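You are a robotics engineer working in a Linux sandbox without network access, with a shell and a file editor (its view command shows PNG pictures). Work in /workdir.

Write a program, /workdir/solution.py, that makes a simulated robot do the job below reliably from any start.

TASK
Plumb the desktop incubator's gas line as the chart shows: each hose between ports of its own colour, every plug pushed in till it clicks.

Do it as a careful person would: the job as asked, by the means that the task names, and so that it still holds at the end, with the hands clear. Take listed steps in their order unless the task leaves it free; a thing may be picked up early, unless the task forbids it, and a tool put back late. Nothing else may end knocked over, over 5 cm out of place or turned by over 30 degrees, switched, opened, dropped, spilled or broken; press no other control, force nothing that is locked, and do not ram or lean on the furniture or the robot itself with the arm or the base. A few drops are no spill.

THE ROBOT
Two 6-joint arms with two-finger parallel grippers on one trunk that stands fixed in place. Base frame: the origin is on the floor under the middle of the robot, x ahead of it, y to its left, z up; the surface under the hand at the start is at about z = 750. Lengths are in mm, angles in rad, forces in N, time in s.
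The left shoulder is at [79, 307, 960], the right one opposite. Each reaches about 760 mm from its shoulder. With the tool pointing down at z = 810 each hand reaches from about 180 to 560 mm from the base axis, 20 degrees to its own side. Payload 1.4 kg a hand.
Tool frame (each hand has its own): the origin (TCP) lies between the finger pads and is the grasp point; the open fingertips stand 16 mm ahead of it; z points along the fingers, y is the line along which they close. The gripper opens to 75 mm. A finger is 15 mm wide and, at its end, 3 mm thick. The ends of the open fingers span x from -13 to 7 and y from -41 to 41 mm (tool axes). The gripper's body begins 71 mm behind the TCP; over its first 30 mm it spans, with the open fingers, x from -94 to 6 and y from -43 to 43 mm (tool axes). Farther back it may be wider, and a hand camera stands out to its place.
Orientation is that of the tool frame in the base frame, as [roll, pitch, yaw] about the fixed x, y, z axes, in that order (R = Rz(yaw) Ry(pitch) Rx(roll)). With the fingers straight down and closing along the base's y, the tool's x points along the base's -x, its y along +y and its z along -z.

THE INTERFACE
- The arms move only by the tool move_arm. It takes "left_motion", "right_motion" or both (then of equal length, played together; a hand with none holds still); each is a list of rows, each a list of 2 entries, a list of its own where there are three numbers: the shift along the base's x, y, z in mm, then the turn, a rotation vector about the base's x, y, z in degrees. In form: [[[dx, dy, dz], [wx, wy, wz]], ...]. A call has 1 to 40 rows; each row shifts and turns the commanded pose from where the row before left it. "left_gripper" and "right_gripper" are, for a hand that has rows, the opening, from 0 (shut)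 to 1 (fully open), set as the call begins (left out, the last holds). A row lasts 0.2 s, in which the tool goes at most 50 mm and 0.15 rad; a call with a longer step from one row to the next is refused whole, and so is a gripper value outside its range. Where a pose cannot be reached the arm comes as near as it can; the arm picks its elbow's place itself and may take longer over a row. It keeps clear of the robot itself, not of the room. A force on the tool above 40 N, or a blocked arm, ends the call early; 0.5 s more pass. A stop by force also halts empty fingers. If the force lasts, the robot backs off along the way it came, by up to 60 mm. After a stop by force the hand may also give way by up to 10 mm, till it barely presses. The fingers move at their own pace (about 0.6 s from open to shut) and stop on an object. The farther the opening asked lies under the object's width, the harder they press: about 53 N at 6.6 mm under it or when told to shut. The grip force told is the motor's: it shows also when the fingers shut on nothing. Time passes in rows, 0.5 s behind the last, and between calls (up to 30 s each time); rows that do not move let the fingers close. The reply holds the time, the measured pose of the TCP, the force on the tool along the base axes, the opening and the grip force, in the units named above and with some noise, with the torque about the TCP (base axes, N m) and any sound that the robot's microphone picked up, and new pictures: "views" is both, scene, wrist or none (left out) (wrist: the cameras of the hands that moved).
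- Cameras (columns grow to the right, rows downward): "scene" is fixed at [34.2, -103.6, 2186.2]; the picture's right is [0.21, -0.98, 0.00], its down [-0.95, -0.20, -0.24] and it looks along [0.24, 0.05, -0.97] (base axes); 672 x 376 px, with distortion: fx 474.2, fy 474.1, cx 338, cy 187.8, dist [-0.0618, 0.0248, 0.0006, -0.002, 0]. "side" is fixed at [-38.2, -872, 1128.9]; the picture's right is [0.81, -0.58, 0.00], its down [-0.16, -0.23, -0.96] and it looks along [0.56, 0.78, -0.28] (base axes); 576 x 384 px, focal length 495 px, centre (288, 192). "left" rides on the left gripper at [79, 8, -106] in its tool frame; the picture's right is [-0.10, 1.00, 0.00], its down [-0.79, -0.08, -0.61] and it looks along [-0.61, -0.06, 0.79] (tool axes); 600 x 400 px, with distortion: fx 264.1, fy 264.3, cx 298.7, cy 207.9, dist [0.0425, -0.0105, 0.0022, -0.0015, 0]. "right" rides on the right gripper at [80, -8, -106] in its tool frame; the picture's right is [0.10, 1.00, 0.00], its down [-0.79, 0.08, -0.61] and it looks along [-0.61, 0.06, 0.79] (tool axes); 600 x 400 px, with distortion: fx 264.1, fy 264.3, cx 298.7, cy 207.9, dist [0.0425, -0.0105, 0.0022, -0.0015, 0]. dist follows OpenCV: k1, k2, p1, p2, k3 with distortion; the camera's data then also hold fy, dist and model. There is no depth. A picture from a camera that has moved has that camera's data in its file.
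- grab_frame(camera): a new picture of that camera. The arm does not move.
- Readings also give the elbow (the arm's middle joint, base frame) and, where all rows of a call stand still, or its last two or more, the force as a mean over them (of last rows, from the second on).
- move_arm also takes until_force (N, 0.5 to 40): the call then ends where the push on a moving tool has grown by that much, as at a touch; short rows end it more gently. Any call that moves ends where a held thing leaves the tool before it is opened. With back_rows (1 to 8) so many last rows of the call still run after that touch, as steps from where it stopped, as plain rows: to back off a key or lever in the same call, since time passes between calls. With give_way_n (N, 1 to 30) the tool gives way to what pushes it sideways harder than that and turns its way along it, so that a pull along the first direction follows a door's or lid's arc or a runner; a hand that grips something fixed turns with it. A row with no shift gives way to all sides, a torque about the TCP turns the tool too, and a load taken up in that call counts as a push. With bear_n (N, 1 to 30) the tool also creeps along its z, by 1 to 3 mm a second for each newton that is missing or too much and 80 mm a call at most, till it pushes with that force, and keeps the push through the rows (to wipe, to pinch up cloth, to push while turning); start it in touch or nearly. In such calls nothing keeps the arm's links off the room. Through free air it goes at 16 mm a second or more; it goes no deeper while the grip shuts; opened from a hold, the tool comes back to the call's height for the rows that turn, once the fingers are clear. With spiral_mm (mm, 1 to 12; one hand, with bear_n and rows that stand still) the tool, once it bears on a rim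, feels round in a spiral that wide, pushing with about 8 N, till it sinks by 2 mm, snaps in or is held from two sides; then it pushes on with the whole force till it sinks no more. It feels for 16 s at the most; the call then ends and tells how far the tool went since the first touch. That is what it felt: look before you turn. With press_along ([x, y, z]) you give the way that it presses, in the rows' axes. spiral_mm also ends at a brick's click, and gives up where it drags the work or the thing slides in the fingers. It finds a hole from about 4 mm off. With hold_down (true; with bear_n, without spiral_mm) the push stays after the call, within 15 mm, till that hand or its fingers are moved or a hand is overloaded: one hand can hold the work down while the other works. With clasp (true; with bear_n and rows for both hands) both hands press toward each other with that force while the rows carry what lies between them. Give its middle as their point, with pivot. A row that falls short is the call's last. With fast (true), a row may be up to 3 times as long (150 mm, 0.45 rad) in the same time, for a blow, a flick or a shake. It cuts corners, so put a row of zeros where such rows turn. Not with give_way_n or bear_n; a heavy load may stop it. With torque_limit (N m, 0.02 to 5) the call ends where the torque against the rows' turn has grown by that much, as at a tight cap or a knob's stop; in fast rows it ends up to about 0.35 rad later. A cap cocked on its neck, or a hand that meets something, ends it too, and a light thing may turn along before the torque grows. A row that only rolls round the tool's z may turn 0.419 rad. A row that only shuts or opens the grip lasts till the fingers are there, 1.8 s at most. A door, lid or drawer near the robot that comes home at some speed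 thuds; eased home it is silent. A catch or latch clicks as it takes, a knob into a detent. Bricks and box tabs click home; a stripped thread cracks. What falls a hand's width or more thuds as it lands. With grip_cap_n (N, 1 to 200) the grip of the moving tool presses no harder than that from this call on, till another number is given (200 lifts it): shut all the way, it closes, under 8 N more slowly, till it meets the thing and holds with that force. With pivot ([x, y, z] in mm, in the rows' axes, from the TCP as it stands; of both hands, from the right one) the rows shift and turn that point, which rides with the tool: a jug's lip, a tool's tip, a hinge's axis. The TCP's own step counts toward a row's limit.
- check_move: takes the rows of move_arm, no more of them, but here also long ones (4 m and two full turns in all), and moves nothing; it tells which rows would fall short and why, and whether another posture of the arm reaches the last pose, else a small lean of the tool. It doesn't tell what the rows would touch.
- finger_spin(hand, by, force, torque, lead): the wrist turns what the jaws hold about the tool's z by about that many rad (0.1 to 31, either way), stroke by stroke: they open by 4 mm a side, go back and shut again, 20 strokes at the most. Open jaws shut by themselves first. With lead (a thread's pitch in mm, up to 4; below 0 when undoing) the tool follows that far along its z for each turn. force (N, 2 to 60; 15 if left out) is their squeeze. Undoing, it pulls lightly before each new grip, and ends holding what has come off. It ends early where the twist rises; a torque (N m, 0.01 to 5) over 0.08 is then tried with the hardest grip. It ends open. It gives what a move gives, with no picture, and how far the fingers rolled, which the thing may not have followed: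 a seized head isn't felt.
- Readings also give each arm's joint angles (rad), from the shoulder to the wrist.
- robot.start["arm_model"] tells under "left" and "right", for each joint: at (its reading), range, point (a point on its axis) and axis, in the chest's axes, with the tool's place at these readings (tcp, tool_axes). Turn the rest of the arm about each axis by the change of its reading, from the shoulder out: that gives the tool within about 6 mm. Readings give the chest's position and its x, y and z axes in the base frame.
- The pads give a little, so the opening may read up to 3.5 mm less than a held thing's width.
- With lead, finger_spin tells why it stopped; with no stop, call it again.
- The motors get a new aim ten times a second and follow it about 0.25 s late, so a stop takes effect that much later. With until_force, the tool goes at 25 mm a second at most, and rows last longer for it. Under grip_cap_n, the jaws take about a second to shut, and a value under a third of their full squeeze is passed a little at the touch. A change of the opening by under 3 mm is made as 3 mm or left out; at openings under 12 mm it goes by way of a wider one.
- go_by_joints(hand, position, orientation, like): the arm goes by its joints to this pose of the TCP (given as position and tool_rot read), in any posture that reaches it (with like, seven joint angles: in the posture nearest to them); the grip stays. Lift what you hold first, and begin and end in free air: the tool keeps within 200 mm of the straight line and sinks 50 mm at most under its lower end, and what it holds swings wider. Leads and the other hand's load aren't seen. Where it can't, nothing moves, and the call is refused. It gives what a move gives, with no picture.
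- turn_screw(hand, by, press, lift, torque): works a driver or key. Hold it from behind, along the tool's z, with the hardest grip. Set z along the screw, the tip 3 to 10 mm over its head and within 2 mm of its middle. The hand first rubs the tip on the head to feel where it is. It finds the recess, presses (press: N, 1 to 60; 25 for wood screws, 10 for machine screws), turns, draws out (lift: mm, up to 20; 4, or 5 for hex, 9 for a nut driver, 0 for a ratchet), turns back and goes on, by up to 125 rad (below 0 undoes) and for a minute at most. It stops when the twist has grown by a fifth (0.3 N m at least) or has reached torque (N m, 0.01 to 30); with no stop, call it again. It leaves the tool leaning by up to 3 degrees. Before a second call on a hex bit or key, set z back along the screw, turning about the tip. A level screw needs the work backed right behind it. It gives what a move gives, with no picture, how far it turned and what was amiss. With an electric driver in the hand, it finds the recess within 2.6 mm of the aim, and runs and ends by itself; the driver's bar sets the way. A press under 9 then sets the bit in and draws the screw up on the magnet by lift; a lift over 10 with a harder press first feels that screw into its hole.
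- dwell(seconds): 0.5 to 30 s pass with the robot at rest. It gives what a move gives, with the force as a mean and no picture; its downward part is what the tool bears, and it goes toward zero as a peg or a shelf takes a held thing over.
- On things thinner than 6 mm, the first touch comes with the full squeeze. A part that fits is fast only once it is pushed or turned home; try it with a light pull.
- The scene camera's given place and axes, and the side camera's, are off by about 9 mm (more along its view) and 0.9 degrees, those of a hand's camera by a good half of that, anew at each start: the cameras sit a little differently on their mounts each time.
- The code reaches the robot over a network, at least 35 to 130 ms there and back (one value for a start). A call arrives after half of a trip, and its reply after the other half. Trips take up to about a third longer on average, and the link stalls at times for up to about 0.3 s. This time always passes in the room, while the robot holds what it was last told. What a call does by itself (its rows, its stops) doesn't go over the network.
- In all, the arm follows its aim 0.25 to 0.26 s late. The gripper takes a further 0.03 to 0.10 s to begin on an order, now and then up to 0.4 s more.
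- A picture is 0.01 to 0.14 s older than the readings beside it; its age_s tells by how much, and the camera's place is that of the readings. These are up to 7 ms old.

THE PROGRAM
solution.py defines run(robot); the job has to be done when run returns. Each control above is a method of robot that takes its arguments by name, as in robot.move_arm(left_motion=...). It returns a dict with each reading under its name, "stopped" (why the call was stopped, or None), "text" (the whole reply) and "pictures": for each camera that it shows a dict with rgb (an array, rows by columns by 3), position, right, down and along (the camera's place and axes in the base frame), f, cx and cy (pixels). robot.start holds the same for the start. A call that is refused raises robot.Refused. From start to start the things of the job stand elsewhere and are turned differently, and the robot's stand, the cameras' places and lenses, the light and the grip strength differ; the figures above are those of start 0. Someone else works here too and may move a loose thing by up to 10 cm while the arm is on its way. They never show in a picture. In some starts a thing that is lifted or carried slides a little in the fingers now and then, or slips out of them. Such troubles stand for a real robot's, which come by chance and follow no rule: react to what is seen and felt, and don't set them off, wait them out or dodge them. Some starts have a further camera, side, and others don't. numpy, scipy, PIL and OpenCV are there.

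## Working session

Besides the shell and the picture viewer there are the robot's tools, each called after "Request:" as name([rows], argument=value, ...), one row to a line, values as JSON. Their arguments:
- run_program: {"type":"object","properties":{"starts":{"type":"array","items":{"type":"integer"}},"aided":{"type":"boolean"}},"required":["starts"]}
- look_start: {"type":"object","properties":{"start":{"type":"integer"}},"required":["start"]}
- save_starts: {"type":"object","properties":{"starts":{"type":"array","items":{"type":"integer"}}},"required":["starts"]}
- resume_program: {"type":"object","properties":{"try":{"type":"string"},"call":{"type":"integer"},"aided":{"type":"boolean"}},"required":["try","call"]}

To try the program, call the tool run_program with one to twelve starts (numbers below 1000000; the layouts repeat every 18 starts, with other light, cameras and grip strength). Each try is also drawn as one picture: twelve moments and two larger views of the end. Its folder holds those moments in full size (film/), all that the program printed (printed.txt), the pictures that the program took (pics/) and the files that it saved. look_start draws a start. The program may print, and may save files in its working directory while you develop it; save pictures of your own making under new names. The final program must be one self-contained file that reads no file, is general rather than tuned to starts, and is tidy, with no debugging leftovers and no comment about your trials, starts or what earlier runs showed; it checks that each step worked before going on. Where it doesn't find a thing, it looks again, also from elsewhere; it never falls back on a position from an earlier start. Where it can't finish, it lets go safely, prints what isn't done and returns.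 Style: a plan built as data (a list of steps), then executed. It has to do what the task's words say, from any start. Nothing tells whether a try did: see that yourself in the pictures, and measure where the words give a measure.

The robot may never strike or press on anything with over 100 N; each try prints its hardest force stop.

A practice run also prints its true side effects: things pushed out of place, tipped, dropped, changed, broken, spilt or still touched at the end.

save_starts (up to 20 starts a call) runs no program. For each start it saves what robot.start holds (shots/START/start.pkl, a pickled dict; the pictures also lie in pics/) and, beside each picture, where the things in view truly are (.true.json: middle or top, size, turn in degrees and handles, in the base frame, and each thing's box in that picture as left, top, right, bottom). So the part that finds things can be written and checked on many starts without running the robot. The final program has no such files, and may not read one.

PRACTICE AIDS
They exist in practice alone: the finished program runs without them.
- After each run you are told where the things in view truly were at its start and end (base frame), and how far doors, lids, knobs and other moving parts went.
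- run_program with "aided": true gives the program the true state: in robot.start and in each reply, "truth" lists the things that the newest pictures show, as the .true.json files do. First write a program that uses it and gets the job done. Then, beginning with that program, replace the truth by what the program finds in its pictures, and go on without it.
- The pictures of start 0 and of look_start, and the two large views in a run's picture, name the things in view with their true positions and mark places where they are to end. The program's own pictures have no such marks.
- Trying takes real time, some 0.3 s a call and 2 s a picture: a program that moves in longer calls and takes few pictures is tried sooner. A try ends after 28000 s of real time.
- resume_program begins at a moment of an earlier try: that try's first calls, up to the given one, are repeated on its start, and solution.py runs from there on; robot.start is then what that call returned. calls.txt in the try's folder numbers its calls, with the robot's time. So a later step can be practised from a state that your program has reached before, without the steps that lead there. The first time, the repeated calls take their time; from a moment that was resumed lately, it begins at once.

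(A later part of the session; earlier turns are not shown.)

Request:
run_program(starts=[216,218,220,222,224,225,231,232,235,237,239,245])

```text
start 216: the program ran to its end; ended at 1576 s after 498 calls; force stops 3, the hardest at 41 N; side effects: none; picture: runs/028_start216/film.png
truly, at the start (base frame, mm): black gas hose middle [296.0, 367.0, 753.0]; black hose plug middle [410.0, 384.0, 758.0], turned -97.0 degrees; black hose plug middle [404.0, 325.0, 758.0], turned -97.0 degrees; black gas hose middle [252.0, 131.0, 753.0]; black hose plug middle [361.0, 94.0, 758.0], turned -124.0 degrees; black hose plug middle [328.0, 44.0, 758.0], turned -124.0 degrees; yellow gas hose middle [349.0, 232.0, 753.0]; yellow hose plug middle [465.0, 207.0, 758.0], turned -117.0 degrees; yellow hose plug middle [438.0, 153.0, 758.0], turned -117.0 degrees; blue gas hose middle [349.0, -29.0, 753.0]; blue hose plug middle [467.0, -14.0, 758.0], turned -97.0 degrees; blue hose plug middle [460.0, -74.0, 758.0], turned -97.0 degrees; green gas hose middle [255.0, -294.0, 753.0]; green hose plug middle [360.0, -246.0, 758.0], turned -80.0 degrees; green hose plug middle [370.0, -305.0, 758.0], turned -80.0 degrees; blue gas hose middle [330.0, -429.0, 753.0]
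truly, at the end (base frame, mm): black gas hose middle [376.0, 317.0, 769.0]; black hose plug middle [485.0, 355.0, 789.0], turned -90.0 degrees; black hose plug middle [485.0, 278.0, 789.0], turned -89.0 degrees; black gas hose middle [378.0, 173.0, 770.0]; black hose plug middle [485.0, 221.0, 789.0], turned -88.0 degrees; black hose plug middle [484.0, 160.0, 789.0], turned -90.0 degrees; yellow gas hose middle [379.0, 34.0, 771.0]; yellow hose plug middle [486.0, 113.0, 790.0], turned -90.0 degrees; yellow hose plug middle [486.0, -50.0, 790.0], turned -90.0 degrees; blue gas hose middle [380.0, -28.0, 771.0]; blue hose plug middle [486.0, 67.0, 790.0], turned -90.0 degrees; blue hose plug middle [486.0, -123.0, 790.0], turned -91.0 degrees; green gas hose middle [394.0, -104.0, 778.0]; green hose plug middle [486.0, 20.0, 790.0], turned -90.0 degrees; green hose plug middle [486.0, -229.0, 790.0], turned -90.0 degrees; blue gas hose middle [386.0, -273.0, 769.0]
Every plug has clicked into its port.
real 2747 cpu 401 MB 235

start 218: the program ran to its end; ended at 1149 s after 384 calls; force stops 0; side effects: none; picture: runs/028_start218/film.png
truly, at the start (base frame, mm): black gas hose middle [368.0, 460.0, 753.0]; black hose plug middle [481.0, 485.0, 758.0], turned -92.0 degrees; black hose plug middle [478.0, 426.0, 758.0], turned -92.0 degrees; black gas hose middle [343.0, 217.0, 753.0]; black hose plug middle [458.0, 229.0, 758.0], turned -100.0 degrees; black hose plug middle [448.0, 169.0, 758.0], turned -100.0 degrees; yellow gas hose middle [290.0, 302.0, 753.0]; yellow hose plug middle [405.0, 332.0, 758.0], turned -90.0 degrees; yellow hose plug middle [405.0, 272.0, 758.0], turned -90.0 degrees; blue gas hose middle [346.0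, 43.0, 753.0]; blue hose plug middle [461.0, 74.0, 758.0], turned -90.0 degrees; blue hose plug middle [461.0, 14.0, 758.0], turned -90.0 degrees; green gas hose middle [359.0, -103.0, 753.0]; green hose plug middle [455.0, -39.0, 758.0], turned -71.0 degrees; green hose plug middle [474.0, -95.0, 758.0], turned -71.0 degrees; blue gas hose middle [395.0, -425.0, 753.0]
truly, at the end (base frame, mm): black gas hose middle [426.0, 417.0, 772.0]; black hose plug middle [536.0, 455.0, 790.0], turned -90.0 degrees; black hose plug middle [536.0, 378.0, 790.0], turned -90.0 degrees; black gas hose middle [426.0, 292.0, 771.0]; black hose plug middle [536.0, 322.0, 790.0], turned -90.0 degrees; black hose plug middle [536.0, 260.0, 790.0], turned -90.0 degrees; yellow gas hose middle [428.0, 138.0, 772.0]; yellow hose plug middle [536.0, 213.0, 790.0], turned -91.0 degrees; yellow hose plug middle [536.0, 50.0, 790.0], turned -90.0 degrees; blue gas hose middle [430.0, 71.0, 769.0]; blue hose plug middle [535.0, 166.0, 789.0], turned -89.0 degrees; blue hose plug middle [536.0, -23.0, 790.0], turned -91.0 degrees; green gas hose middle [443.0, -4.0, 773.0]; green hose plug middle [535.0, 119.0, 789.0], turned -88.0 degrees; green hose plug middle [536.0, -129.0, 790.0], turned -91.0 degrees; blue gas hose middle [435.0, -171.0, 775.0]
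Every plug has clicked into its port.
real 2095 cpu 296 MB 236

start 220: the program ran to its end; ended at 1206 s after 377 calls; force stops 2, the hardest at 40 N; side effects: none; picture: runs/028_start220/film.png
truly, at the start (base frame, mm): black gas hose middle [323.0, 422.0, 753.0]; black hose plug middle [415.0, 493.0, 758.0], turned -68.0 degrees; black hose plug middle [438.0, 437.0, 758.0], turned -68.0 degrees; black gas hose middle [262.0, 275.0, 753.0]; black hose plug middle [372.0, 240.0, 758.0], turned -122.0 degrees; black hose plug middle [340.0, 190.0, 758.0], turned -122.0 degrees; yellow gas hose middle [347.0, 307.0, 753.0]; yellow hose plug middle [460.0, 291.0, 758.0], turned -105.0 degrees; yellow hose plug middle [445.0, 233.0, 758.0], turned -105.0 degrees; blue gas hose middle [377.0, 78.0, 753.0]; blue hose plug middle [492.0, 110.0, 758.0], turned -89.0 degrees; blue hose plug middle [493.0, 50.0, 758.0], turned -89.0 degrees; green gas hose middle [383.0, -28.0, 753.0]; green hose plug middle [491.0, 14.0, 758.0], turned -84.0 degrees; green hose plug middle [498.0, -46.0, 758.0], turned -84.0 degrees; blue gas hose middle [413.0, -354.0, 753.0]
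truly, at the end (base frame, mm): black gas hose middle [426.0, 465.0, 771.0]; black hose plug middle [536.0, 505.0, 790.0], turned -90.0 degrees; black hose plug middle [536.0, 428.0, 790.0], turned -90.0 degrees; black gas hose middle [426.0, 341.0, 772.0]; black hose plug middle [535.0, 372.0, 790.0], turned -90.0 degrees; black hose plug middle [536.0, 310.0, 790.0], turned -89.0 degrees; yellow gas hose middle [428.0, 188.0, 772.0]; yellow hose plug middle [536.0, 263.0, 790.0], turned -90.0 degrees; yellow hose plug middle [536.0, 100.0, 790.0], turned -91.0 degrees; blue gas hose middle [432.0, 124.0, 766.0]; blue hose plug middle [535.0, 216.0, 789.0], turned -88.0 degrees; blue hose plug middle [535.0, 27.0, 789.0], turned -88.0 degrees; green gas hose middle [444.0, 45.0, 771.0]; green hose plug middle [535.0, 170.0, 789.0], turned -89.0 degrees; green hose plug middle [535.0, -79.0, 789.0], turned -91.0 degrees; blue gas hose middle [435.0, -121.0, 773.0]
Every plug has clicked into its port.
real 2295 cpu 332 MB 236

start 222: the program ran to its end; ended at 1024 s after 318 calls; force stops 0; side effects: none; picture: runs/028_start222/film.png
truly, at the start (base frame, mm): black gas hose middle [276.0, 446.0, 753.0]; black hose plug middle [388.0, 477.0, 758.0], turned -90.0 degrees; black hose plug middle [388.0, 417.0, 758.0], turned -90.0 degrees; black gas hose middle [345.0, 151.0, 753.0]; black hose plug middle [444.0, 211.0, 758.0], turned -74.0 degrees; black hose plug middle [461.0, 154.0, 758.0], turned -74.0 degrees; yellow gas hose middle [371.0, 341.0, 753.0]; yellow hose plug middle [489.0, 341.0, 758.0], turned -104.0 degrees; yellow hose plug middle [474.0, 283.0, 758.0], turned -104.0 degrees; blue gas hose middle [380.0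, 47.0, 753.0]; blue hose plug middle [487.0, 99.0, 758.0], turned -79.0 degrees; blue hose plug middle [498.0, 40.0, 758.0], turned -79.0 degrees; green gas hose middle [374.0, -96.0, 753.0]; green hose plug middle [479.0, -48.0, 758.0], turned -80.0 degrees; green hose plug middle [490.0, -107.0, 758.0], turned -80.0 degrees; blue gas hose middle [362.0, -399.0, 753.0]
truly, at the end (base frame, mm): black gas hose middle [426.0, 415.0, 770.0]; black hose plug middle [536.0, 455.0, 790.0], turned -90.0 degrees; black hose plug middle [535.0, 378.0, 790.0], turned -90.0 degrees; black gas hose middle [425.0, 291.0, 770.0]; black hose plug middle [536.0, 322.0, 790.0], turned -90.0 degrees; black hose plug middle [534.0, 260.0, 789.0], turned -89.0 degrees; yellow gas hose middle [427.0, 129.0, 772.0]; yellow hose plug middle [536.0, 213.0, 790.0], turned -90.0 degrees; yellow hose plug middle [536.0, 50.0, 790.0], turned -90.0 degrees; blue gas hose middle [430.0, 72.0, 769.0]; blue hose plug middle [535.0, 166.0, 789.0], turned -88.0 degrees; blue hose plug middle [535.0, -23.0, 790.0], turned -91.0 degrees; green gas hose middle [446.0, -13.0, 773.0]; green hose plug middle [535.0, 119.0, 791.0], turned -88.0 degrees; green hose plug middle [536.0, -129.0, 790.0], turned -91.0 degrees; blue gas hose middle [464.0, -169.0, 781.0]
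Every plug has clicked into its port.
real 2126 cpu 308 MB 236

start 224: the program ran to its end; ended at 1135 s after 364 calls; force stops 1, the hardest at 40 N; side effects: none; picture: runs/028_start224/film.png
truly, at the start (base frame, mm): black gas hose middle [376.0, 378.0, 753.0]; black hose plug middle [490.0, 399.0, 758.0], turned -95.0 degrees; black hose plug middle [485.0, 339.0, 758.0], turned -95.0 degrees; black gas hose middle [287.0, -9.0, 754.0]; black hose plug middle [376.0, 67.0, 758.0], turned -65.0 degrees; black hose plug middle [402.0, 5.0, 759.0], turned -68.0 degrees; yellow gas hose middle [303.0, 115.0, 753.0]; yellow hose plug middle [395.0, 190.0, 758.0], turned -65.0 degrees; yellow hose plug middle [420.0, 136.0, 758.0], turned -65.0 degrees; blue gas hose middle [309.0, -42.0, 755.0]; blue hose plug middle [428.0, -33.0, 758.0], turned -101.0 degrees; blue hose plug middle [415.0, -91.0, 758.0], turned -100.0 degrees; green gas hose middle [297.0, -219.0, 753.0]; green hose plug middle [401.0, -168.0, 758.0], turned -79.0 degrees; green hose plug middle [412.0, -227.0, 758.0], turned -79.0 degrees; blue gas hose middle [398.0, -362.0, 753.0]
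truly, at the end (base frame, mm): black gas hose middle [426.0, 316.0, 770.0]; black hose plug middle [536.0, 355.0, 790.0], turned -90.0 degrees; black hose plug middle [535.0, 278.0, 789.0], turned -90.0 degrees; black gas hose middle [425.0, 193.0, 770.0]; black hose plug middle [536.0, 222.0, 790.0], turned -90.0 degrees; black hose plug middle [535.0, 160.0, 789.0], turned -89.0 degrees; yellow gas hose middle [427.0, 31.0, 771.0]; yellow hose plug middle [535.0, 113.0, 790.0], turned -89.0 degrees; yellow hose plug middle [536.0, -50.0, 790.0], turned -90.0 degrees; blue gas hose middle [431.0, -25.0, 770.0]; blue hose plug middle [536.0, 67.0, 790.0], turned -89.0 degrees; blue hose plug middle [535.0, -122.0, 789.0], turned -92.0 degrees; green gas hose middle [443.0, -105.0, 776.0]; green hose plug middle [535.0, 19.0, 790.0], turned -87.0 degrees; green hose plug middle [536.0, -229.0, 790.0], turned -91.0 degrees; blue gas hose middle [435.0, -273.0, 777.0]
Every plug has clicked into its port.
real 2309 cpu 337 MB 236

start 225: the program ran to its end; ended at 3792 s after 1168 calls; force stops 3, the hardest at 40 N; side effects: none; picture: runs/028_start225/film.png
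truly, at the start (base frame, mm): black gas hose middle [283.0, 444.0, 753.0]; black hose plug middle [396.0, 468.0, 758.0], turned -93.0 degrees; black hose plug middle [393.0, 408.0, 758.0], turned -93.0 degrees; black gas hose middle [292.0, 121.0, 753.0]; black hose plug middle [399.0, 165.0, 758.0], turned -83.0 degrees; black hose plug middle [407.0, 108.0, 758.0], turned -84.0 degrees; yellow gas hose middle [344.0, 274.0, 753.0]; yellow hose plug middle [447.0, 334.0, 758.0], turned -74.0 degrees; yellow hose plug middle [463.0, 277.0, 758.0], turned -74.0 degrees; blue gas hose middle [380.0, 104.0, 755.0]; blue hose plug middle [500.0, 114.0, 758.0], turned -99.0 degrees; blue hose plug middle [486.0, 56.0, 758.0], turned -98.0 degrees; green gas hose middle [369.0, -41.0, 753.0]; green hose plug middle [485.0, -34.0, 758.0], turned -102.0 degrees; green hose plug middle [473.0, -92.0, 758.0], turned -102.0 degrees; blue gas hose middle [377.0, -405.0, 753.0]
truly, at the end (base frame, mm): black gas hose middle [426.0, 416.0, 771.0]; black hose plug middle [536.0, 455.0, 790.0], turned -90.0 degrees; black hose plug middle [536.0, 378.0, 790.0], turned -90.0 degrees; black gas hose middle [456.0, 228.0, 779.0]; black hose plug middle [535.0, 321.0, 790.0], turned -86.0 degrees; black hose plug middle [534.0, 259.0, 790.0], turned -87.0 degrees; yellow gas hose middle [450.0, 138.0, 785.0]; yellow hose plug middle [535.0, 213.0, 790.0], turned -90.0 degrees; yellow hose plug middle [536.0, 50.0, 790.0], turned 89.0 degrees; blue gas hose middle [435.0, 79.0, 771.0]; blue hose plug middle [535.0, 168.0, 789.0], turned -92.0 degrees; blue hose plug middle [535.0, -22.0, 789.0], turned -92.0 degrees; green gas hose middle [444.0, -4.0, 770.0]; green hose plug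 middle [535.0, 119.0, 789.0], turned -87.0 degrees; green hose plug middle [535.0, -128.0, 790.0], turned -92.0 degrees; blue gas hose middle [435.0, -172.0, 774.0]
Every plug has clicked into its port.
real 5113 cpu 1054 MB 242

start 231: the program ran to its end; ended at 1813 s after 565 calls; force stops 2, the hardest at 40 N; side effects: none; picture: runs/028_start231/film.png
truly, at the start (base frame, mm): black gas hose middle [296.0, 273.0, 756.0]; black hose plug middle [372.0, 359.0, 758.0], turned -56.0 degrees; black hose plug middle [398.0, 321.0, 758.0], turned -49.0 degrees; black gas hose middle [378.0, 88.0, 753.0]; black hose plug middle [493.0, 79.0, 758.0], turned -109.0 degrees; black hose plug middle [474.0, 23.0, 758.0], turned -109.0 degrees; yellow gas hose middle [285.0, 227.0, 754.0]; yellow hose plug middle [397.0, 185.0, 759.0], turned -123.0 degrees; yellow hose plug middle [379.0, 172.0, 758.0], turned -104.0 degrees; blue gas hose middle [297.0, -67.0, 753.0]; blue hose plug middle [401.0, -10.0, 758.0], turned -76.0 degrees; blue hose plug middle [416.0, -68.0, 758.0], turned -76.0 degrees; green gas hose middle [307.0, -223.0, 754.0]; green hose plug middle [427.0, -236.0, 758.0], turned -109.0 degrees; green hose plug middle [387.0, -305.0, 759.0], turned -117.0 degrees; blue gas hose middle [379.0, -486.0, 753.0]
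truly, at the end (base frame, mm): black gas hose middle [437.0, 277.0, 772.0]; black hose plug middle [535.0, 354.0, 790.0], turned -87.0 degrees; black hose plug middle [535.0, 277.0, 790.0], turned -87.0 degrees; black gas hose middle [473.0, 119.0, 786.0]; black hose plug middle [534.0, 221.0, 790.0], turned -86.0 degrees; black hose plug middle [535.0, 160.0, 789.0], turned -88.0 degrees; yellow gas hose middle [438.0, 17.0, 777.0]; yellow hose plug middle [536.0, 114.0, 790.0], turned -91.0 degrees; yellow hose plug middle [535.0, -50.0, 790.0], turned -88.0 degrees; blue gas hose middle [430.0, -27.0, 769.0]; blue hose plug middle [535.0, 66.0, 789.0], turned -88.0 degrees; blue hose plug middle [536.0, -123.0, 790.0], turned -91.0 degrees; green gas hose middle [443.0, -104.0, 773.0]; green hose plug middle [535.0, 19.0, 790.0], turned -87.0 degrees; green hose plug middle [535.0, -228.0, 789.0], turned -92.0 degrees; blue gas hose middle [435.0, -272.0, 774.0]
Every plug has clicked into its port.
real 3335 cpu 481 MB 235

start 232: the program ran to its end; ended at 1444 s after 457 calls; force stops 5, the hardest at 50 N; side effects: none; picture: runs/028_start232/film.png
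truly, at the start (base frame, mm): black gas hose middle [248.0, 421.0, 753.0]; black hose plug middle [360.0, 449.0, 758.0], turned -90.0 degrees; black hose plug middle [360.0, 389.0, 758.0], turned -91.0 degrees; black gas hose middle [255.0, 189.0, 753.0]; black hose plug middle [370.0, 186.0, 758.0], turned -105.0 degrees; black hose plug middle [354.0, 128.0, 758.0], turned -107.0 degrees; yellow gas hose middle [266.0, 335.0, 753.0]; yellow hose plug middle [385.0, 324.0, 758.0], turned -110.0 degrees; yellow hose plug middle [364.0, 268.0, 758.0], turned -110.0 degrees; blue gas hose middle [327.0, 128.0, 755.0]; blue hose plug middle [444.0, 117.0, 758.0], turned -108.0 degrees; blue hose plug middle [427.0, 67.0, 758.0], turned -108.0 degrees; green gas hose middle [294.0, -97.0, 755.0]; green hose plug middle [401.0, -42.0, 758.0], turned -74.0 degrees; green hose plug middle [399.0, -83.0, 758.0], turned -64.0 degrees; blue gas hose middle [296.0, -306.0, 753.0]
truly, at the end (base frame, mm): black gas hose middle [376.0, 415.0, 769.0]; black hose plug middle [485.0, 455.0, 789.0], turned -90.0 degrees; black hose plug middle [485.0, 378.0, 789.0], turned -90.0 degrees; black gas hose middle [377.0, 279.0, 771.0]; black hose plug middle [486.0, 322.0, 790.0], turned -90.0 degrees; black hose plug middle [485.0, 260.0, 789.0], turned -89.0 degrees; yellow gas hose middle [387.0, 161.0, 776.0]; yellow hose plug middle [486.0, 213.0, 790.0], turned -90.0 degrees; yellow hose plug middle [485.0, 51.0, 790.0], turned -92.0 degrees; blue gas hose middle [380.0, 72.0, 770.0]; blue hose plug middle [485.0, 166.0, 789.0], turned -88.0 degrees; blue hose plug middle [486.0, -23.0, 790.0], turned -91.0 degrees; green gas hose middle [393.0, -4.0, 778.0]; green hose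 plug middle [486.0, 120.0, 790.0], turned -89.0 degrees; green hose plug middle [486.0, -129.0, 790.0], turned -91.0 degrees; blue gas hose middle [385.0, -173.0, 769.0]
Every plug has clicked into its port.
real 2813 cpu 485 MB 236

start 235: the program ran to its end; ended at 1314 s after 422 calls; force stops 2, the hardest at 40 N; side effects: none; picture: runs/028_start235/film.png
truly, at the start (base frame, mm): black gas hose middle [356.0, 394.0, 753.0]; black hose plug middle [470.0, 375.0, 758.0], turned -115.0 degrees; black hose plug middle [445.0, 320.0, 758.0], turned -115.0 degrees; black gas hose middle [298.0, 77.0, 756.0]; black hose plug middle [375.0, 157.0, 758.0], turned -61.0 degrees; black hose plug middle [406.0, 120.0, 759.0], turned -52.0 degrees; yellow gas hose middle [332.0, 223.0, 753.0]; yellow hose plug middle [444.0, 262.0, 758.0], turned -85.0 degrees; yellow hose plug middle [449.0, 202.0, 758.0], turned -85.0 degrees; blue gas hose middle [312.0, 45.0, 755.0]; blue hose plug middle [432.0, 39.0, 758.0], turned -110.0 degrees; blue hose plug middle [404.0, -39.0, 758.0], turned -120.0 degrees; green gas hose middle [332.0, -58.0, 753.0]; green hose plug middle [446.0, -80.0, 758.0], turned -116.0 degrees; green hose plug middle [420.0, -134.0, 758.0], turned -116.0 degrees; blue gas hose middle [361.0, -438.0, 753.0]
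truly, at the end (base frame, mm): black gas hose middle [426.0, 366.0, 771.0]; black hose plug middle [535.0, 405.0, 789.0], turned -91.0 degrees; black hose plug middle [536.0, 328.0, 790.0], turned -90.0 degrees; black gas hose middle [428.0, 256.0, 768.0]; black hose plug middle [536.0, 272.0, 790.0], turned -91.0 degrees; black hose plug middle [535.0, 210.0, 789.0], turned -90.0 degrees; yellow gas hose middle [427.0, 81.0, 770.0]; yellow hose plug middle [535.0, 163.0, 789.0], turned -89.0 degrees; yellow hose plug middle [536.0, 0.0, 790.0], turned -91.0 degrees; blue gas hose middle [430.0, 23.0, 770.0]; blue hose plug middle [535.0, 117.0, 789.0], turned -89.0 degrees; blue hose plug middle [536.0, -72.0, 790.0], turned -92.0 degrees; green gas hose middle [443.0, -55.0, 778.0]; green hose plug middle [535.0, 69.0, 790.0], turned -88.0 degrees; green hose plug middle [536.0, -179.0, 790.0], turned -91.0 degrees; blue gas hose middle [438.0, -214.0, 771.0]
Every plug has clicked into its port.
real 2556 cpu 380 MB 235

start 237: the program ran to its end; ended at 1196 s after 364 calls; force stops 0; side effects: none; picture: runs/028_start237/film.png
truly, at the start (base frame, mm): black gas hose middle [311.0, 493.0, 753.0]; black hose plug middle [421.0, 457.0, 758.0], turned -123.0 degrees; black hose plug middle [388.0, 407.0, 758.0], turned -123.0 degrees; black gas hose middle [378.0, 204.0, 753.0]; black hose plug middle [497.0, 225.0, 758.0], turned -116.0 degrees; black hose plug middle [471.0, 171.0, 758.0], turned -116.0 degrees; yellow gas hose middle [310.0, 250.0, 753.0]; yellow hose plug middle [412.0, 311.0, 758.0], turned -73.0 degrees; yellow hose plug middle [429.0, 254.0, 758.0], turned -74.0 degrees; blue gas hose middle [342.0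, 51.0, 753.0]; blue hose plug middle [445.0, 109.0, 758.0], turned -75.0 degrees; blue hose plug middle [460.0, 51.0, 758.0], turned -75.0 degrees; green gas hose middle [257.0, -201.0, 752.0]; green hose plug middle [355.0, -140.0, 758.0], turned -73.0 degrees; green hose plug middle [373.0, -198.0, 759.0], turned -74.0 degrees; blue gas hose middle [396.0, -284.0, 753.0]
truly, at the end (base frame, mm): black gas hose middle [426.0, 415.0, 771.0]; black hose plug middle [536.0, 455.0, 790.0], turned -90.0 degrees; black hose plug middle [536.0, 378.0, 790.0], turned -90.0 degrees; black gas hose middle [437.0, 253.0, 770.0]; black hose plug middle [535.0, 322.0, 789.0], turned -90.0 degrees; black hose plug middle [535.0, 260.0, 789.0], turned -90.0 degrees; yellow gas hose middle [453.0, 113.0, 781.0]; yellow hose plug middle [535.0, 212.0, 789.0], turned -88.0 degrees; yellow hose plug middle [536.0, 50.0, 790.0], turned -91.0 degrees; blue gas hose middle [430.0, 72.0, 769.0]; blue hose plug middle [536.0, 167.0, 790.0], turned -89.0 degrees; blue hose plug middle [535.0, -22.0, 789.0], turned -92.0 degrees; green gas hose middle [432.0, -265.0, 773.0]; green hose plug middle [536.0, -177.0, 789.0], turned -91.0 degrees; green hose plug middle [536.0, -352.0, 790.0], turned -90.0 degrees; blue gas hose middle [435.0, -169.0, 775.0]
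Every plug has clicked into its port.
real 2290 cpu 354 MB 237

start 239: the program ran to its end; ended at 1482 s after 452 calls; force stops 0; side effects: none; picture: runs/028_start239/film.png
truly, at the start (base frame, mm): black gas hose middle [282.0, 414.0, 753.0]; black hose plug middle [397.0, 409.0, 758.0], turned -108.0 degrees; black hose plug middle [379.0, 351.0, 758.0], turned -108.0 degrees; black gas hose middle [359.0, 91.0, 753.0]; black hose plug middle [440.0, 173.0, 758.0], turned -60.0 degrees; black hose plug middle [470.0, 121.0, 758.0], turned -60.0 degrees; yellow gas hose middle [341.0, 305.0, 753.0]; yellow hose plug middle [459.0, 292.0, 758.0], turned -111.0 degrees; yellow hose plug middle [438.0, 236.0, 758.0], turned -111.0 degrees; blue gas hose middle [364.0, -64.0, 756.0]; blue hose plug middle [416.0, 37.0, 758.0], turned -46.0 degrees; blue hose plug middle [466.0, 5.0, 758.0], turned -43.0 degrees; green gas hose middle [377.0, -95.0, 755.0]; green hose plug middle [493.0, -78.0, 759.0], turned -94.0 degrees; green hose plug middle [483.0, -109.0, 758.0], turned -80.0 degrees; blue gas hose middle [407.0, -404.0, 753.0]
truly, at the end (base frame, mm): black gas hose middle [426.0, 366.0, 771.0]; black hose plug middle [536.0, 405.0, 790.0], turned -90.0 degrees; black hose plug middle [536.0, 328.0, 790.0], turned -90.0 degrees; black gas hose middle [426.0, 240.0, 770.0]; black hose plug middle [535.0, 272.0, 789.0], turned -90.0 degrees; black hose plug middle [536.0, 210.0, 790.0], turned -90.0 degrees; yellow gas hose middle [428.0, 78.0, 771.0]; yellow hose plug middle [536.0, 163.0, 790.0], turned -90.0 degrees; yellow hose plug middle [535.0, -1.0, 790.0], turned -88.0 degrees; blue gas hose middle [430.0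, 23.0, 770.0]; blue hose plug middle [535.0, 116.0, 790.0], turned -88.0 degrees; blue hose plug middle [535.0, -72.0, 789.0], turned -93.0 degrees; green gas hose middle [445.0, -54.0, 769.0]; green hose plug middle [535.0, 69.0, 789.0], turned -89.0 degrees; green hose plug middle [536.0, -178.0, 790.0], turned -91.0 degrees; blue gas hose middle [461.0, -221.0, 780.0]
Every plug has clicked into its port.
real 2896 cpu 481 MB 237

start 245: the program ran to its end; ended at 1290 s after 392 calls; force stops 0; side effects: none; picture: runs/028_start245/film.png
truly, at the start (base frame, mm): black gas hose middle [348.0, 319.0, 753.0]; black hose plug middle [442.0, 387.0, 758.0], turned -69.0 degrees; black hose plug middle [463.0, 331.0, 758.0], turned -69.0 degrees; black gas hose middle [258.0, 86.0, 757.0]; black hose plug middle [366.0, 61.0, 758.0], turned 86.0 degrees; black hose plug middle [350.0, 35.0, 760.0], turned 51.0 degrees; yellow gas hose middle [292.0, 151.0, 753.0]; yellow hose plug middle [383.0, 224.0, 758.0], turned -66.0 degrees; yellow hose plug middle [410.0, 173.0, 758.0], turned -67.0 degrees; blue gas hose middle [260.0, -18.0, 753.0]; blue hose plug middle [378.0, -6.0, 758.0], turned -99.0 degrees; blue hose plug middle [369.0, -66.0, 758.0], turned -99.0 degrees; green gas hose middle [279.0, -143.0, 753.0]; green hose plug middle [394.0, -131.0, 758.0], turned -99.0 degrees; green hose plug middle [385.0, -190.0, 758.0], turned -99.0 degrees; blue gas hose middle [341.0, -501.0, 753.0]
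truly, at the end (base frame, mm): black gas hose middle [376.0, 315.0, 770.0]; black hose plug middle [485.0, 355.0, 789.0], turned -90.0 degrees; black hose plug middle [486.0, 278.0, 790.0], turned -90.0 degrees; black gas hose middle [376.0, 191.0, 775.0]; black hose plug middle [486.0, 160.0, 790.0], turned 91.0 degrees; black hose plug middle [485.0, 222.0, 789.0], turned 90.0 degrees; yellow gas hose middle [377.0, 31.0, 772.0]; yellow hose plug middle [486.0, 113.0, 790.0], turned -90.0 degrees; yellow hose plug middle [485.0, -50.0, 789.0], turned -91.0 degrees; blue gas hose middle [380.0, -29.0, 770.0]; blue hose plug middle [486.0, 67.0, 790.0], turned -89.0 degrees; blue hose plug middle [486.0, -123.0, 790.0], turned -90.0 degrees; green gas hose middle [394.0, -105.0, 774.0]; green hose plug middle [485.0, 19.0, 790.0], turned -88.0 degrees; green hose plug middle [486.0, -229.0, 790.0], turned -91.0 degrees; blue gas hose middle [385.0, -271.0, 775.0]
Every plug has clicked into its port.
real 2479 cpu 381 MB 235
```

```bash
cd /workdir; cat fin.py | head -20; for r in runs/028_*; do echo $r rounds $(grep -c ' costs ' $r/notes.txt) failed $(grep -c FAILED $r/notes.txt) lay $(grep -c LAY $r/notes.txt) $(grep -h -o 'HEARD.*\|LOST.*\|STUCK.*' $r/notes.txt | tr '\n' ' ') $(grep hoses $r/notes.txt | tail -1 | cut -d'{' -f2); done; python3 fin.py $(ls runs | grep 028_)
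```

```text
# final top views of runs
exec(open('sc.py').read().split("if __name__")[0])
ims=[]
for name in sys.argv[1:]:
    R=Run(name);S=R.scene(len(R.K)-1);y=R.C.port(0)[1];im=top(S,(),sc=1,ylim=(y-880,y+60));im=cv2.resize(im[:150],(480,153));cv2.putText(im,f'{name[9:]}:{len(R.K)-1}',(4,148),0,.5,(255,0,0),1);ims.append(im);print(name,max(sum(S.costs.values(),[])),end='; ')
save('tmp/a.png',grid(ims,3))
runs/028_start216 rounds 22 failed 2 lay 7 'black': [3, 3], 'yellow': [3], 'blue': [3, 2], 'green': [2, 2]} 1.0
runs/028_start218 rounds 17 failed 1 lay 2 'black': [4, 3], 'yellow': [3], 'blue': [3, 2], 'green': [2, 3]} 1.0
runs/028_start220 rounds 17 failed 1 lay 2 'black': [3, 3], 'yellow': [3], 'blue': [3, 2], 'green': [3, 5]} 1.0
runs/028_start222 rounds 15 failed 0 lay 1 'black': [4, 3], 'yellow': [3], 'blue': [4, 69], 'green': [4, 3]} 1.0
runs/028_start224 rounds 16 failed 0 lay 2 'black': [3, 4], 'yellow': [3], 'blue': [3, 2], 'green': [2, 2]} 1.0
runs/028_start225 rounds 66 failed 48 lay 4 'black': [3, 7], 'yellow': [81], 'blue': [5, 2], 'green': [3, 3]} 1.0
runs/028_start231 rounds 27 failed 9 lay 9 'black': [4, 8], 'yellow': [5], 'blue': [5, 2], 'green': [3, 3]} 1.0
runs/028_start232 rounds 22 failed 5 lay 6 HEARD pop LOST humidifier B IN 'black': [3, 4], 'yellow': [4], 'blue': [3, 2], 'green': [2, 9]} 1.0
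runs/028_start235 rounds 19 failed 1 lay 4 'black': [3, 4], 'yellow': [4], 'blue': [4, 4], 'green': [3, 4]} 1.0
runs/028_start237 rounds 17 failed 0 lay 3 'black': [4, 6], 'yellow': [89], 'blue': [5, 3], 'green': [7, 4]} 1.0
runs/028_start239 rounds 21 failed 3 lay 4 'black': [3, 4], 'yellow': [3], 'blue': [3, 64], 'green': [3, 3]} 1.0
runs/028_start245 rounds 19 failed 0 lay 5 'black': [3, 3], 'yellow': [3], 'blue': [3, 2], 'green': [2, 3]} 1.0
028_start216 3; 028_start218 4; 028_start220 5; 028_start222 70; 028_start224 4; 028_start225 81; 028_start231 8; 028_start232 10; 028_start235 4; 028_start237 84; 028_start239 64; 028_start245 3; 
```

View /workdir/tmp/a.png

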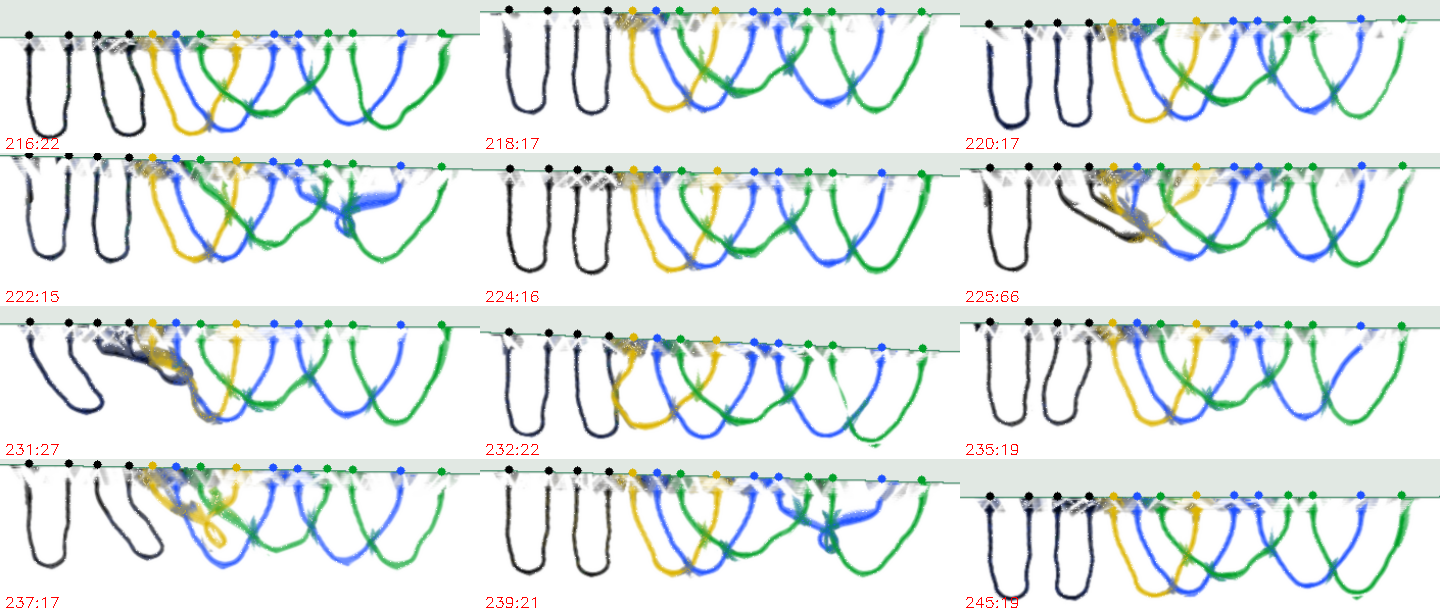

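```bash
cd /workdir && cat nn.py; python3 nn.py 028_start225 -s | cut -c1-210 | head -75
```

```text
import sys,re
# compact notes: one line per take
r=sys.argv[1];out=[];cur=''
for l in open(f'runs/{r}/notes.txt'):
    m=re.match(r'\[(\d+)\] +(.*)',l.rstrip())
    if not m: continue
    n,t=m.groups();t=re.sub(r' +',' ',t).replace('[ ','[').replace('humidifier ','h').replace('splitter ','s').replace('incubator ','i').replace('filter ','f').replace("'",'')
    if t.startswith(('hoses','order','costs')):
        if '-v' in sys.argv: out+=[cur,f'   {t}'];cur=''
    elif t.startswith('TAKE'): out.append(cur);cur=f'[{n}] '+re.sub(r' t [\d.]+| lean 32| gap 31.0','',t[5:])
    elif t.startswith('push'): cur+=' P'+t.split()[1]+('*' if 'snap' in t else '')
    elif t.startswith('land'): cur+=' l'+(re.sub(r'\.\d*','',t[t.index('['):]) if '-l' in sys.argv else '')
    elif t.startswith('down'): cur+=' d'+re.sub(r'\.\d*','',t[5:])
    elif t.startswith('pre'): cur+=' pre'+t.split()[-1]
    elif t.startswith('stand'): cur+=' L'+t.split()[-2]+('?'+t.split()[-1])*(float(t.split()[-1])<1.5)
    elif t.startswith('gap'): cur+=' g'+t[4:]
    else: cur+=' '+t.replace('Failed','')[:70]
import textwrap
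O=[o for o in out+[cur] if o]
if "-s" in sys.argv: O=[re.sub(r" d\[[^]]*\]| g1[45]\.\d| l(?= )| pre(0.9\d*|1.0)| L3[0-3]|\.\d(?=[] ])|\.(?=[] ])","",o).replace("left","L").replace("right","R").replace("SEAT ",">").replace("  "," ") for o in O]
O=[re.sub(r"( SHORT row \d+ \(row \d+: the arm would meet the robots body; short by \d+ ?m?)+"," BODY",o).replace("FAILED ","X").replace("something is in the fingers way","in way").replace("the fingers do not hold what they should","hold").replace("the hose holds the hand back","held back") for o in O]
O=[re.sub(r"STOP stopped in row \d+ \(\w+ hand\): the force on the tool passed its ?l?i?","STOP",o).replace(" gap 20","") for o in O]
print("\n".join(O))
 ports [3, 5, 4, 8, 10, 7] ports [1, 3, 4, 7, 9, 4] survey 14 [549 0 458] [306 558 696]
[30] green R [466 -233] 14 >iB P26 P31*
[51] green R [453 -183] 49 >hB OUT P26 P31*
[73] black L [386 411] -4 >fIN +50 P26*
[91] black L [450 505] 43 pre0.87 >gas OUT P26*
[110] black L [393 167] 7 >fOUT +100 P26*
[129] black L [400 149] -63 >sIN P26*
[148] blue L [508 123] -62 >sA P26*
[166] blue L [451 95] -44 >hA IN P26*
[186] green L [478 -31 ] -11 entry (-8+0j) part [-2 -0 0] >sB P26*
[210] green R [456 -61] -52 >hB IN P26 P31*
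[230] blue R [488 -396] -12 STOP>hA OUT STOPX(held back)
[250] blue R [492 -395] -11 lean 37 >hA OUT L37 P26 P31*
[271] blue R [389 -313] -75 link 6 g3 LAY [463 -265] -35
[288] blue R [432 -262] -57/dip10 >iA L29 P26 P31*
[309] yellow L [439 336] 16 >sTEST P26*
[328] yellow L [357 -55] -97 link 3 g0 X(hold)
[343] yellow L [197 62] -157 link 4 flip lean 0 g0 X(hold)
[358] yellow L [375 -57] -92 link 6 g0 X(hold)
[373] yellow L [277 -29] -120 link 3 g0 X(hold)
[389] yellow L [283 -31] -119 link 5 g0 X(hold)
[405] yellow L [290 -34] -117 link 7 g0 X(hold)
[420] yellow L [282 -29] -119 link 8 g0 X(hold)
[435] yellow L [360 -53 ] -97 link 3 lean 0 g0 X(hold)
[450] yellow L [371 -55] -93 link 6 lean 0 g0 X(hold)
[465] yellow L [285 -31] -119 link 3 lean 0 g0 X(hold)
[481] yellow L [285 -31] -119 link 5 lean 0 g0 X(hold)
[496] yellow R [282 -30] -119 link 3 flip g0 X(hold)
[510] yellow L [386 -56] -89 link 7 lean 0 g0 X(hold)
[524] yellow L [304 -40] -112 link 3 flip lean 0 g0 X(hold)
[539] yellow L [304 -40] -112 link 8 lean 0 g0 X(hold)
[554] yellow L [290 -34] -117 link 5 g0 X(hold)
[569] yellow L [312 -43] -110 link 3 g0 X(hold)
[584] yellow L [285 -33] -119 link 7 lean 0 g0 X(hold)
[599] yellow R [312 -43] -110 link 5 flip g0 X(hold)
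[613] yellow R [292 -37 ] -116 link 3 flip lean 0 g0 X(hold)
[629] yellow L [305 -41] -112 link 5 lean 0 g0 X(hold)
[643] yellow L [312 -44 ] -109 link 8 g0 X(hold)
[658] yellow L [319 -45] -107 link 3 lean 0 g0 X(hold)
[673] yellow L [301 -41] -113 link 8 lean 0 g0 X(hold)
[688] yellow L [300 -41] -113 link 5 g0 X(hold)
[703] yellow R [312 -44] -109 link 3 flip g0 X(hold)
[717] yellow L [304 -42 ] -112 link 7 g0 X(hold)
[732] yellow L [312 -44] -109 link 3 g0 X(hold)
[747] yellow R [298 -38] -114 link 5 flip g0 X(hold)
[761] yellow L [312 -45 ] -109 link 7 flip lean 0 g0 X(hold)
[775] yellow L [312 -45 ] -109 link 5 flip lean 0 g0 X(hold)
[790] yellow R [311 -42] -110 link 3 flip lean 0 g0 X(hold)
[804] yellow L [312 -44] -109 link 8 entry (-8+0j) part [-2 -1 -0] g0 X(hold)
[822] yellow L [303 -41] -112 link 9 lean 0 g0 X(hold)
[837] yellow L [491 294] 62 entry (-8+0j) part [-1 2 0] X("in way")
[857] yellow L [490 294] 61 lean 37 entry (-8+0j) part [0 1 -0] X("in way")
[877] yellow L [490 294] 62 entry (-8+0j) part [-1 1 0] X("in way")
[897] yellow L [490 294] 62 gap 26 entry (-8+0j) part [-1 2 -0] >gas check IN P26 P31 P36 L21 X(the plug has turned in the fingers)
[929] yellow L [494 290] 72 gap 38 skew -0.45 entry (-8+0j) part [-1 0 0] X("in way")
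[949] yellow L [495 290] 72 gap 38 skew -0.45 entry (-8+0j) part [-0 0 -0 ] X("in way")
[969] yellow L [495 288] 73 link 9 g3 LAY [468 39 ] -67
[986] yellow L [467 297 ] 56 lean 16 entry (-8-7j) part [-1 1 -2] LAY [477 47] 33
[1009] yellow L [429 54] -121 link 9 g2 LAY [471 43] -68
[1026] yellow L [544 202 ] -1 link 5 lean 0 entry (-8+0j) part [0 -0 3] X("in way")
[1044] yellow L [548 182] -6 link 4 entry (-8-14j) part [0 -2 0] X("in way")
[1064] yellow L [429 125] -63 >gas check IN L23 X(the plug has turned in the fingers)
[1082] yellow L [340 23] -143 link 8 X(hold)
[1097] yellow L [337 24] -146 link 3 lean 0 g0 X(hold)
[1113] yellow L [334 28] -148 link 8 X(hold)
[1128] yellow L [336 37] -151 link 9 g0 X(hold)
[1143] yellow L [460 115] -37 entry (-8+0j) part [-3 -0 -1] >gas check IN P26*
```

```bash
cd /workdir && cat sc.py; python3 sc.py 028_start225 14 15 20 49 57 61
```

```text
# rebuild the scans of a run; draw top views
import sys,time
from tools_view import *
src=open('solution.py').read();exec(src[:src.index('_view = Arm.view')])
def mk(chains,n,d):
    q=chains[n].inverse(np.array(d[n+'_position']),Rotation.from_euler('xyz',d[n+'_tool_rot']).as_matrix(),np.array(d[n+'_joint angles'])[JOINTS]);return View(d,n,q)
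class FR:
    def __init__(s,st): s.start=st
def show(st): return [(a,(g.arm.side,g.spot[:2].round().tolist(),round(np.degrees(g.heading)),g.link,round(np.degrees(g.lean)),g.gap,"flip"*bool(g.flip),g.skew or "",g.entry or "") if isinstance(g,Grasp) else g,*r) for a,g,*r in st]
class Run:
    def __init__(s,name):
        s.L=rlog(name);s.K=pickle.load(open(f'runs/{name}/keep.pkl','rb'));s.job=Job(FR(s.L[0]['d']));s.C=s.job.calibration
    def scene(s,k):
        n,vs,state,pl,tr,s.C.edges=s.K[k][:6];C=s.C;C.state=state;C.plugged=set(pl);V=[]
        for i,side,place,axes in vs:
            v=mk(C.chains,side,s.L[i]['d']);v.place,v.axes,v.index=place,axes,i;v.mask_fingers(C.mount(v));v.balance();V.append(v)
        s.n=n;s.tr=fat(tr,s.job.arms);s.V=V;S=Scene(V,C);s.H=S.hoses();return S
    def planner(s): return Planner(s.H,s.C,s.job.arms,s.tr)
RGB={'black':(0,0,0),'yellow':(220,180,0),'blue':(30,80,255),'green':(0,160,40)}
def top(S,H=(),sc=1.5,ylim=(-620,620),extra=()):
    im=np.full((250,700,3),255.)
    for c in COLOURS:
        ch=S.charts[c];a=np.where(np.abs(ch-.5)<.01,.04,ch)[...,None];im=im*(1-a)+a*np.array(RGB[c])
    im=cv2.resize(im.astype(np.uint8),None,fx=sc,fy=sc);px=lambda p:(int(((p[1]+700)/2+.5)*sc),int(((p[0]-120)/2+.5)*sc))
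    for h in H:
        for z in h.nodes[2:-2]: cv2.circle(im,px([z.real,z.imag]),1,(255,0,0),-1)
        for p in h.plugs:
            if p.port is None: col=(255,0,0) if p.score>0 else (255,0,255);cv2.circle(im,px(p.place),int(5*sc),col,1);cv2.line(im,px(p.place),px(p.place+27*along(p.heading)),col,1)
    for h in extra: cv2.polylines(im,[np.array([px([z.real,z.imag]) for z in h.nodes])],False,(0,200,220),1,cv2.LINE_AA)
    for k in range(14): cv2.circle(im,px(S.calibration.port(k)),4,RGB[PORT_COLOURS[k]],-1 if k in S.calibration.plugged else 1)
    return up(im[int(25*sc):int(228*sc),int((ylim[0]+700)/2*sc):int((ylim[1]+700)/2*sc)])
if __name__=='__main__':
    R=Run(sys.argv[1]);ims=[];plan='-p' in sys.argv
    for k in ([int(a) for a in sys.argv[2:] if a!='-p'] or range(len(R.K))):
        t=time.time();S=R.scene(k);t1=time.time();im=top(S,R.H,sc=1.2);cv2.putText(im,f'{k}:{R.n}',(4,235),0,.6,(255,0,0),2);im[-1]=0;ims.append(im)
        if plan:
            st=R.planner().steps();print(k,S.costs,round(t1-t,1),round(time.time()-t1,1),show(st));print('\n'.join(NOTES));NOTES.clear()
    save('tmp/a.png',grid(ims,2))
```

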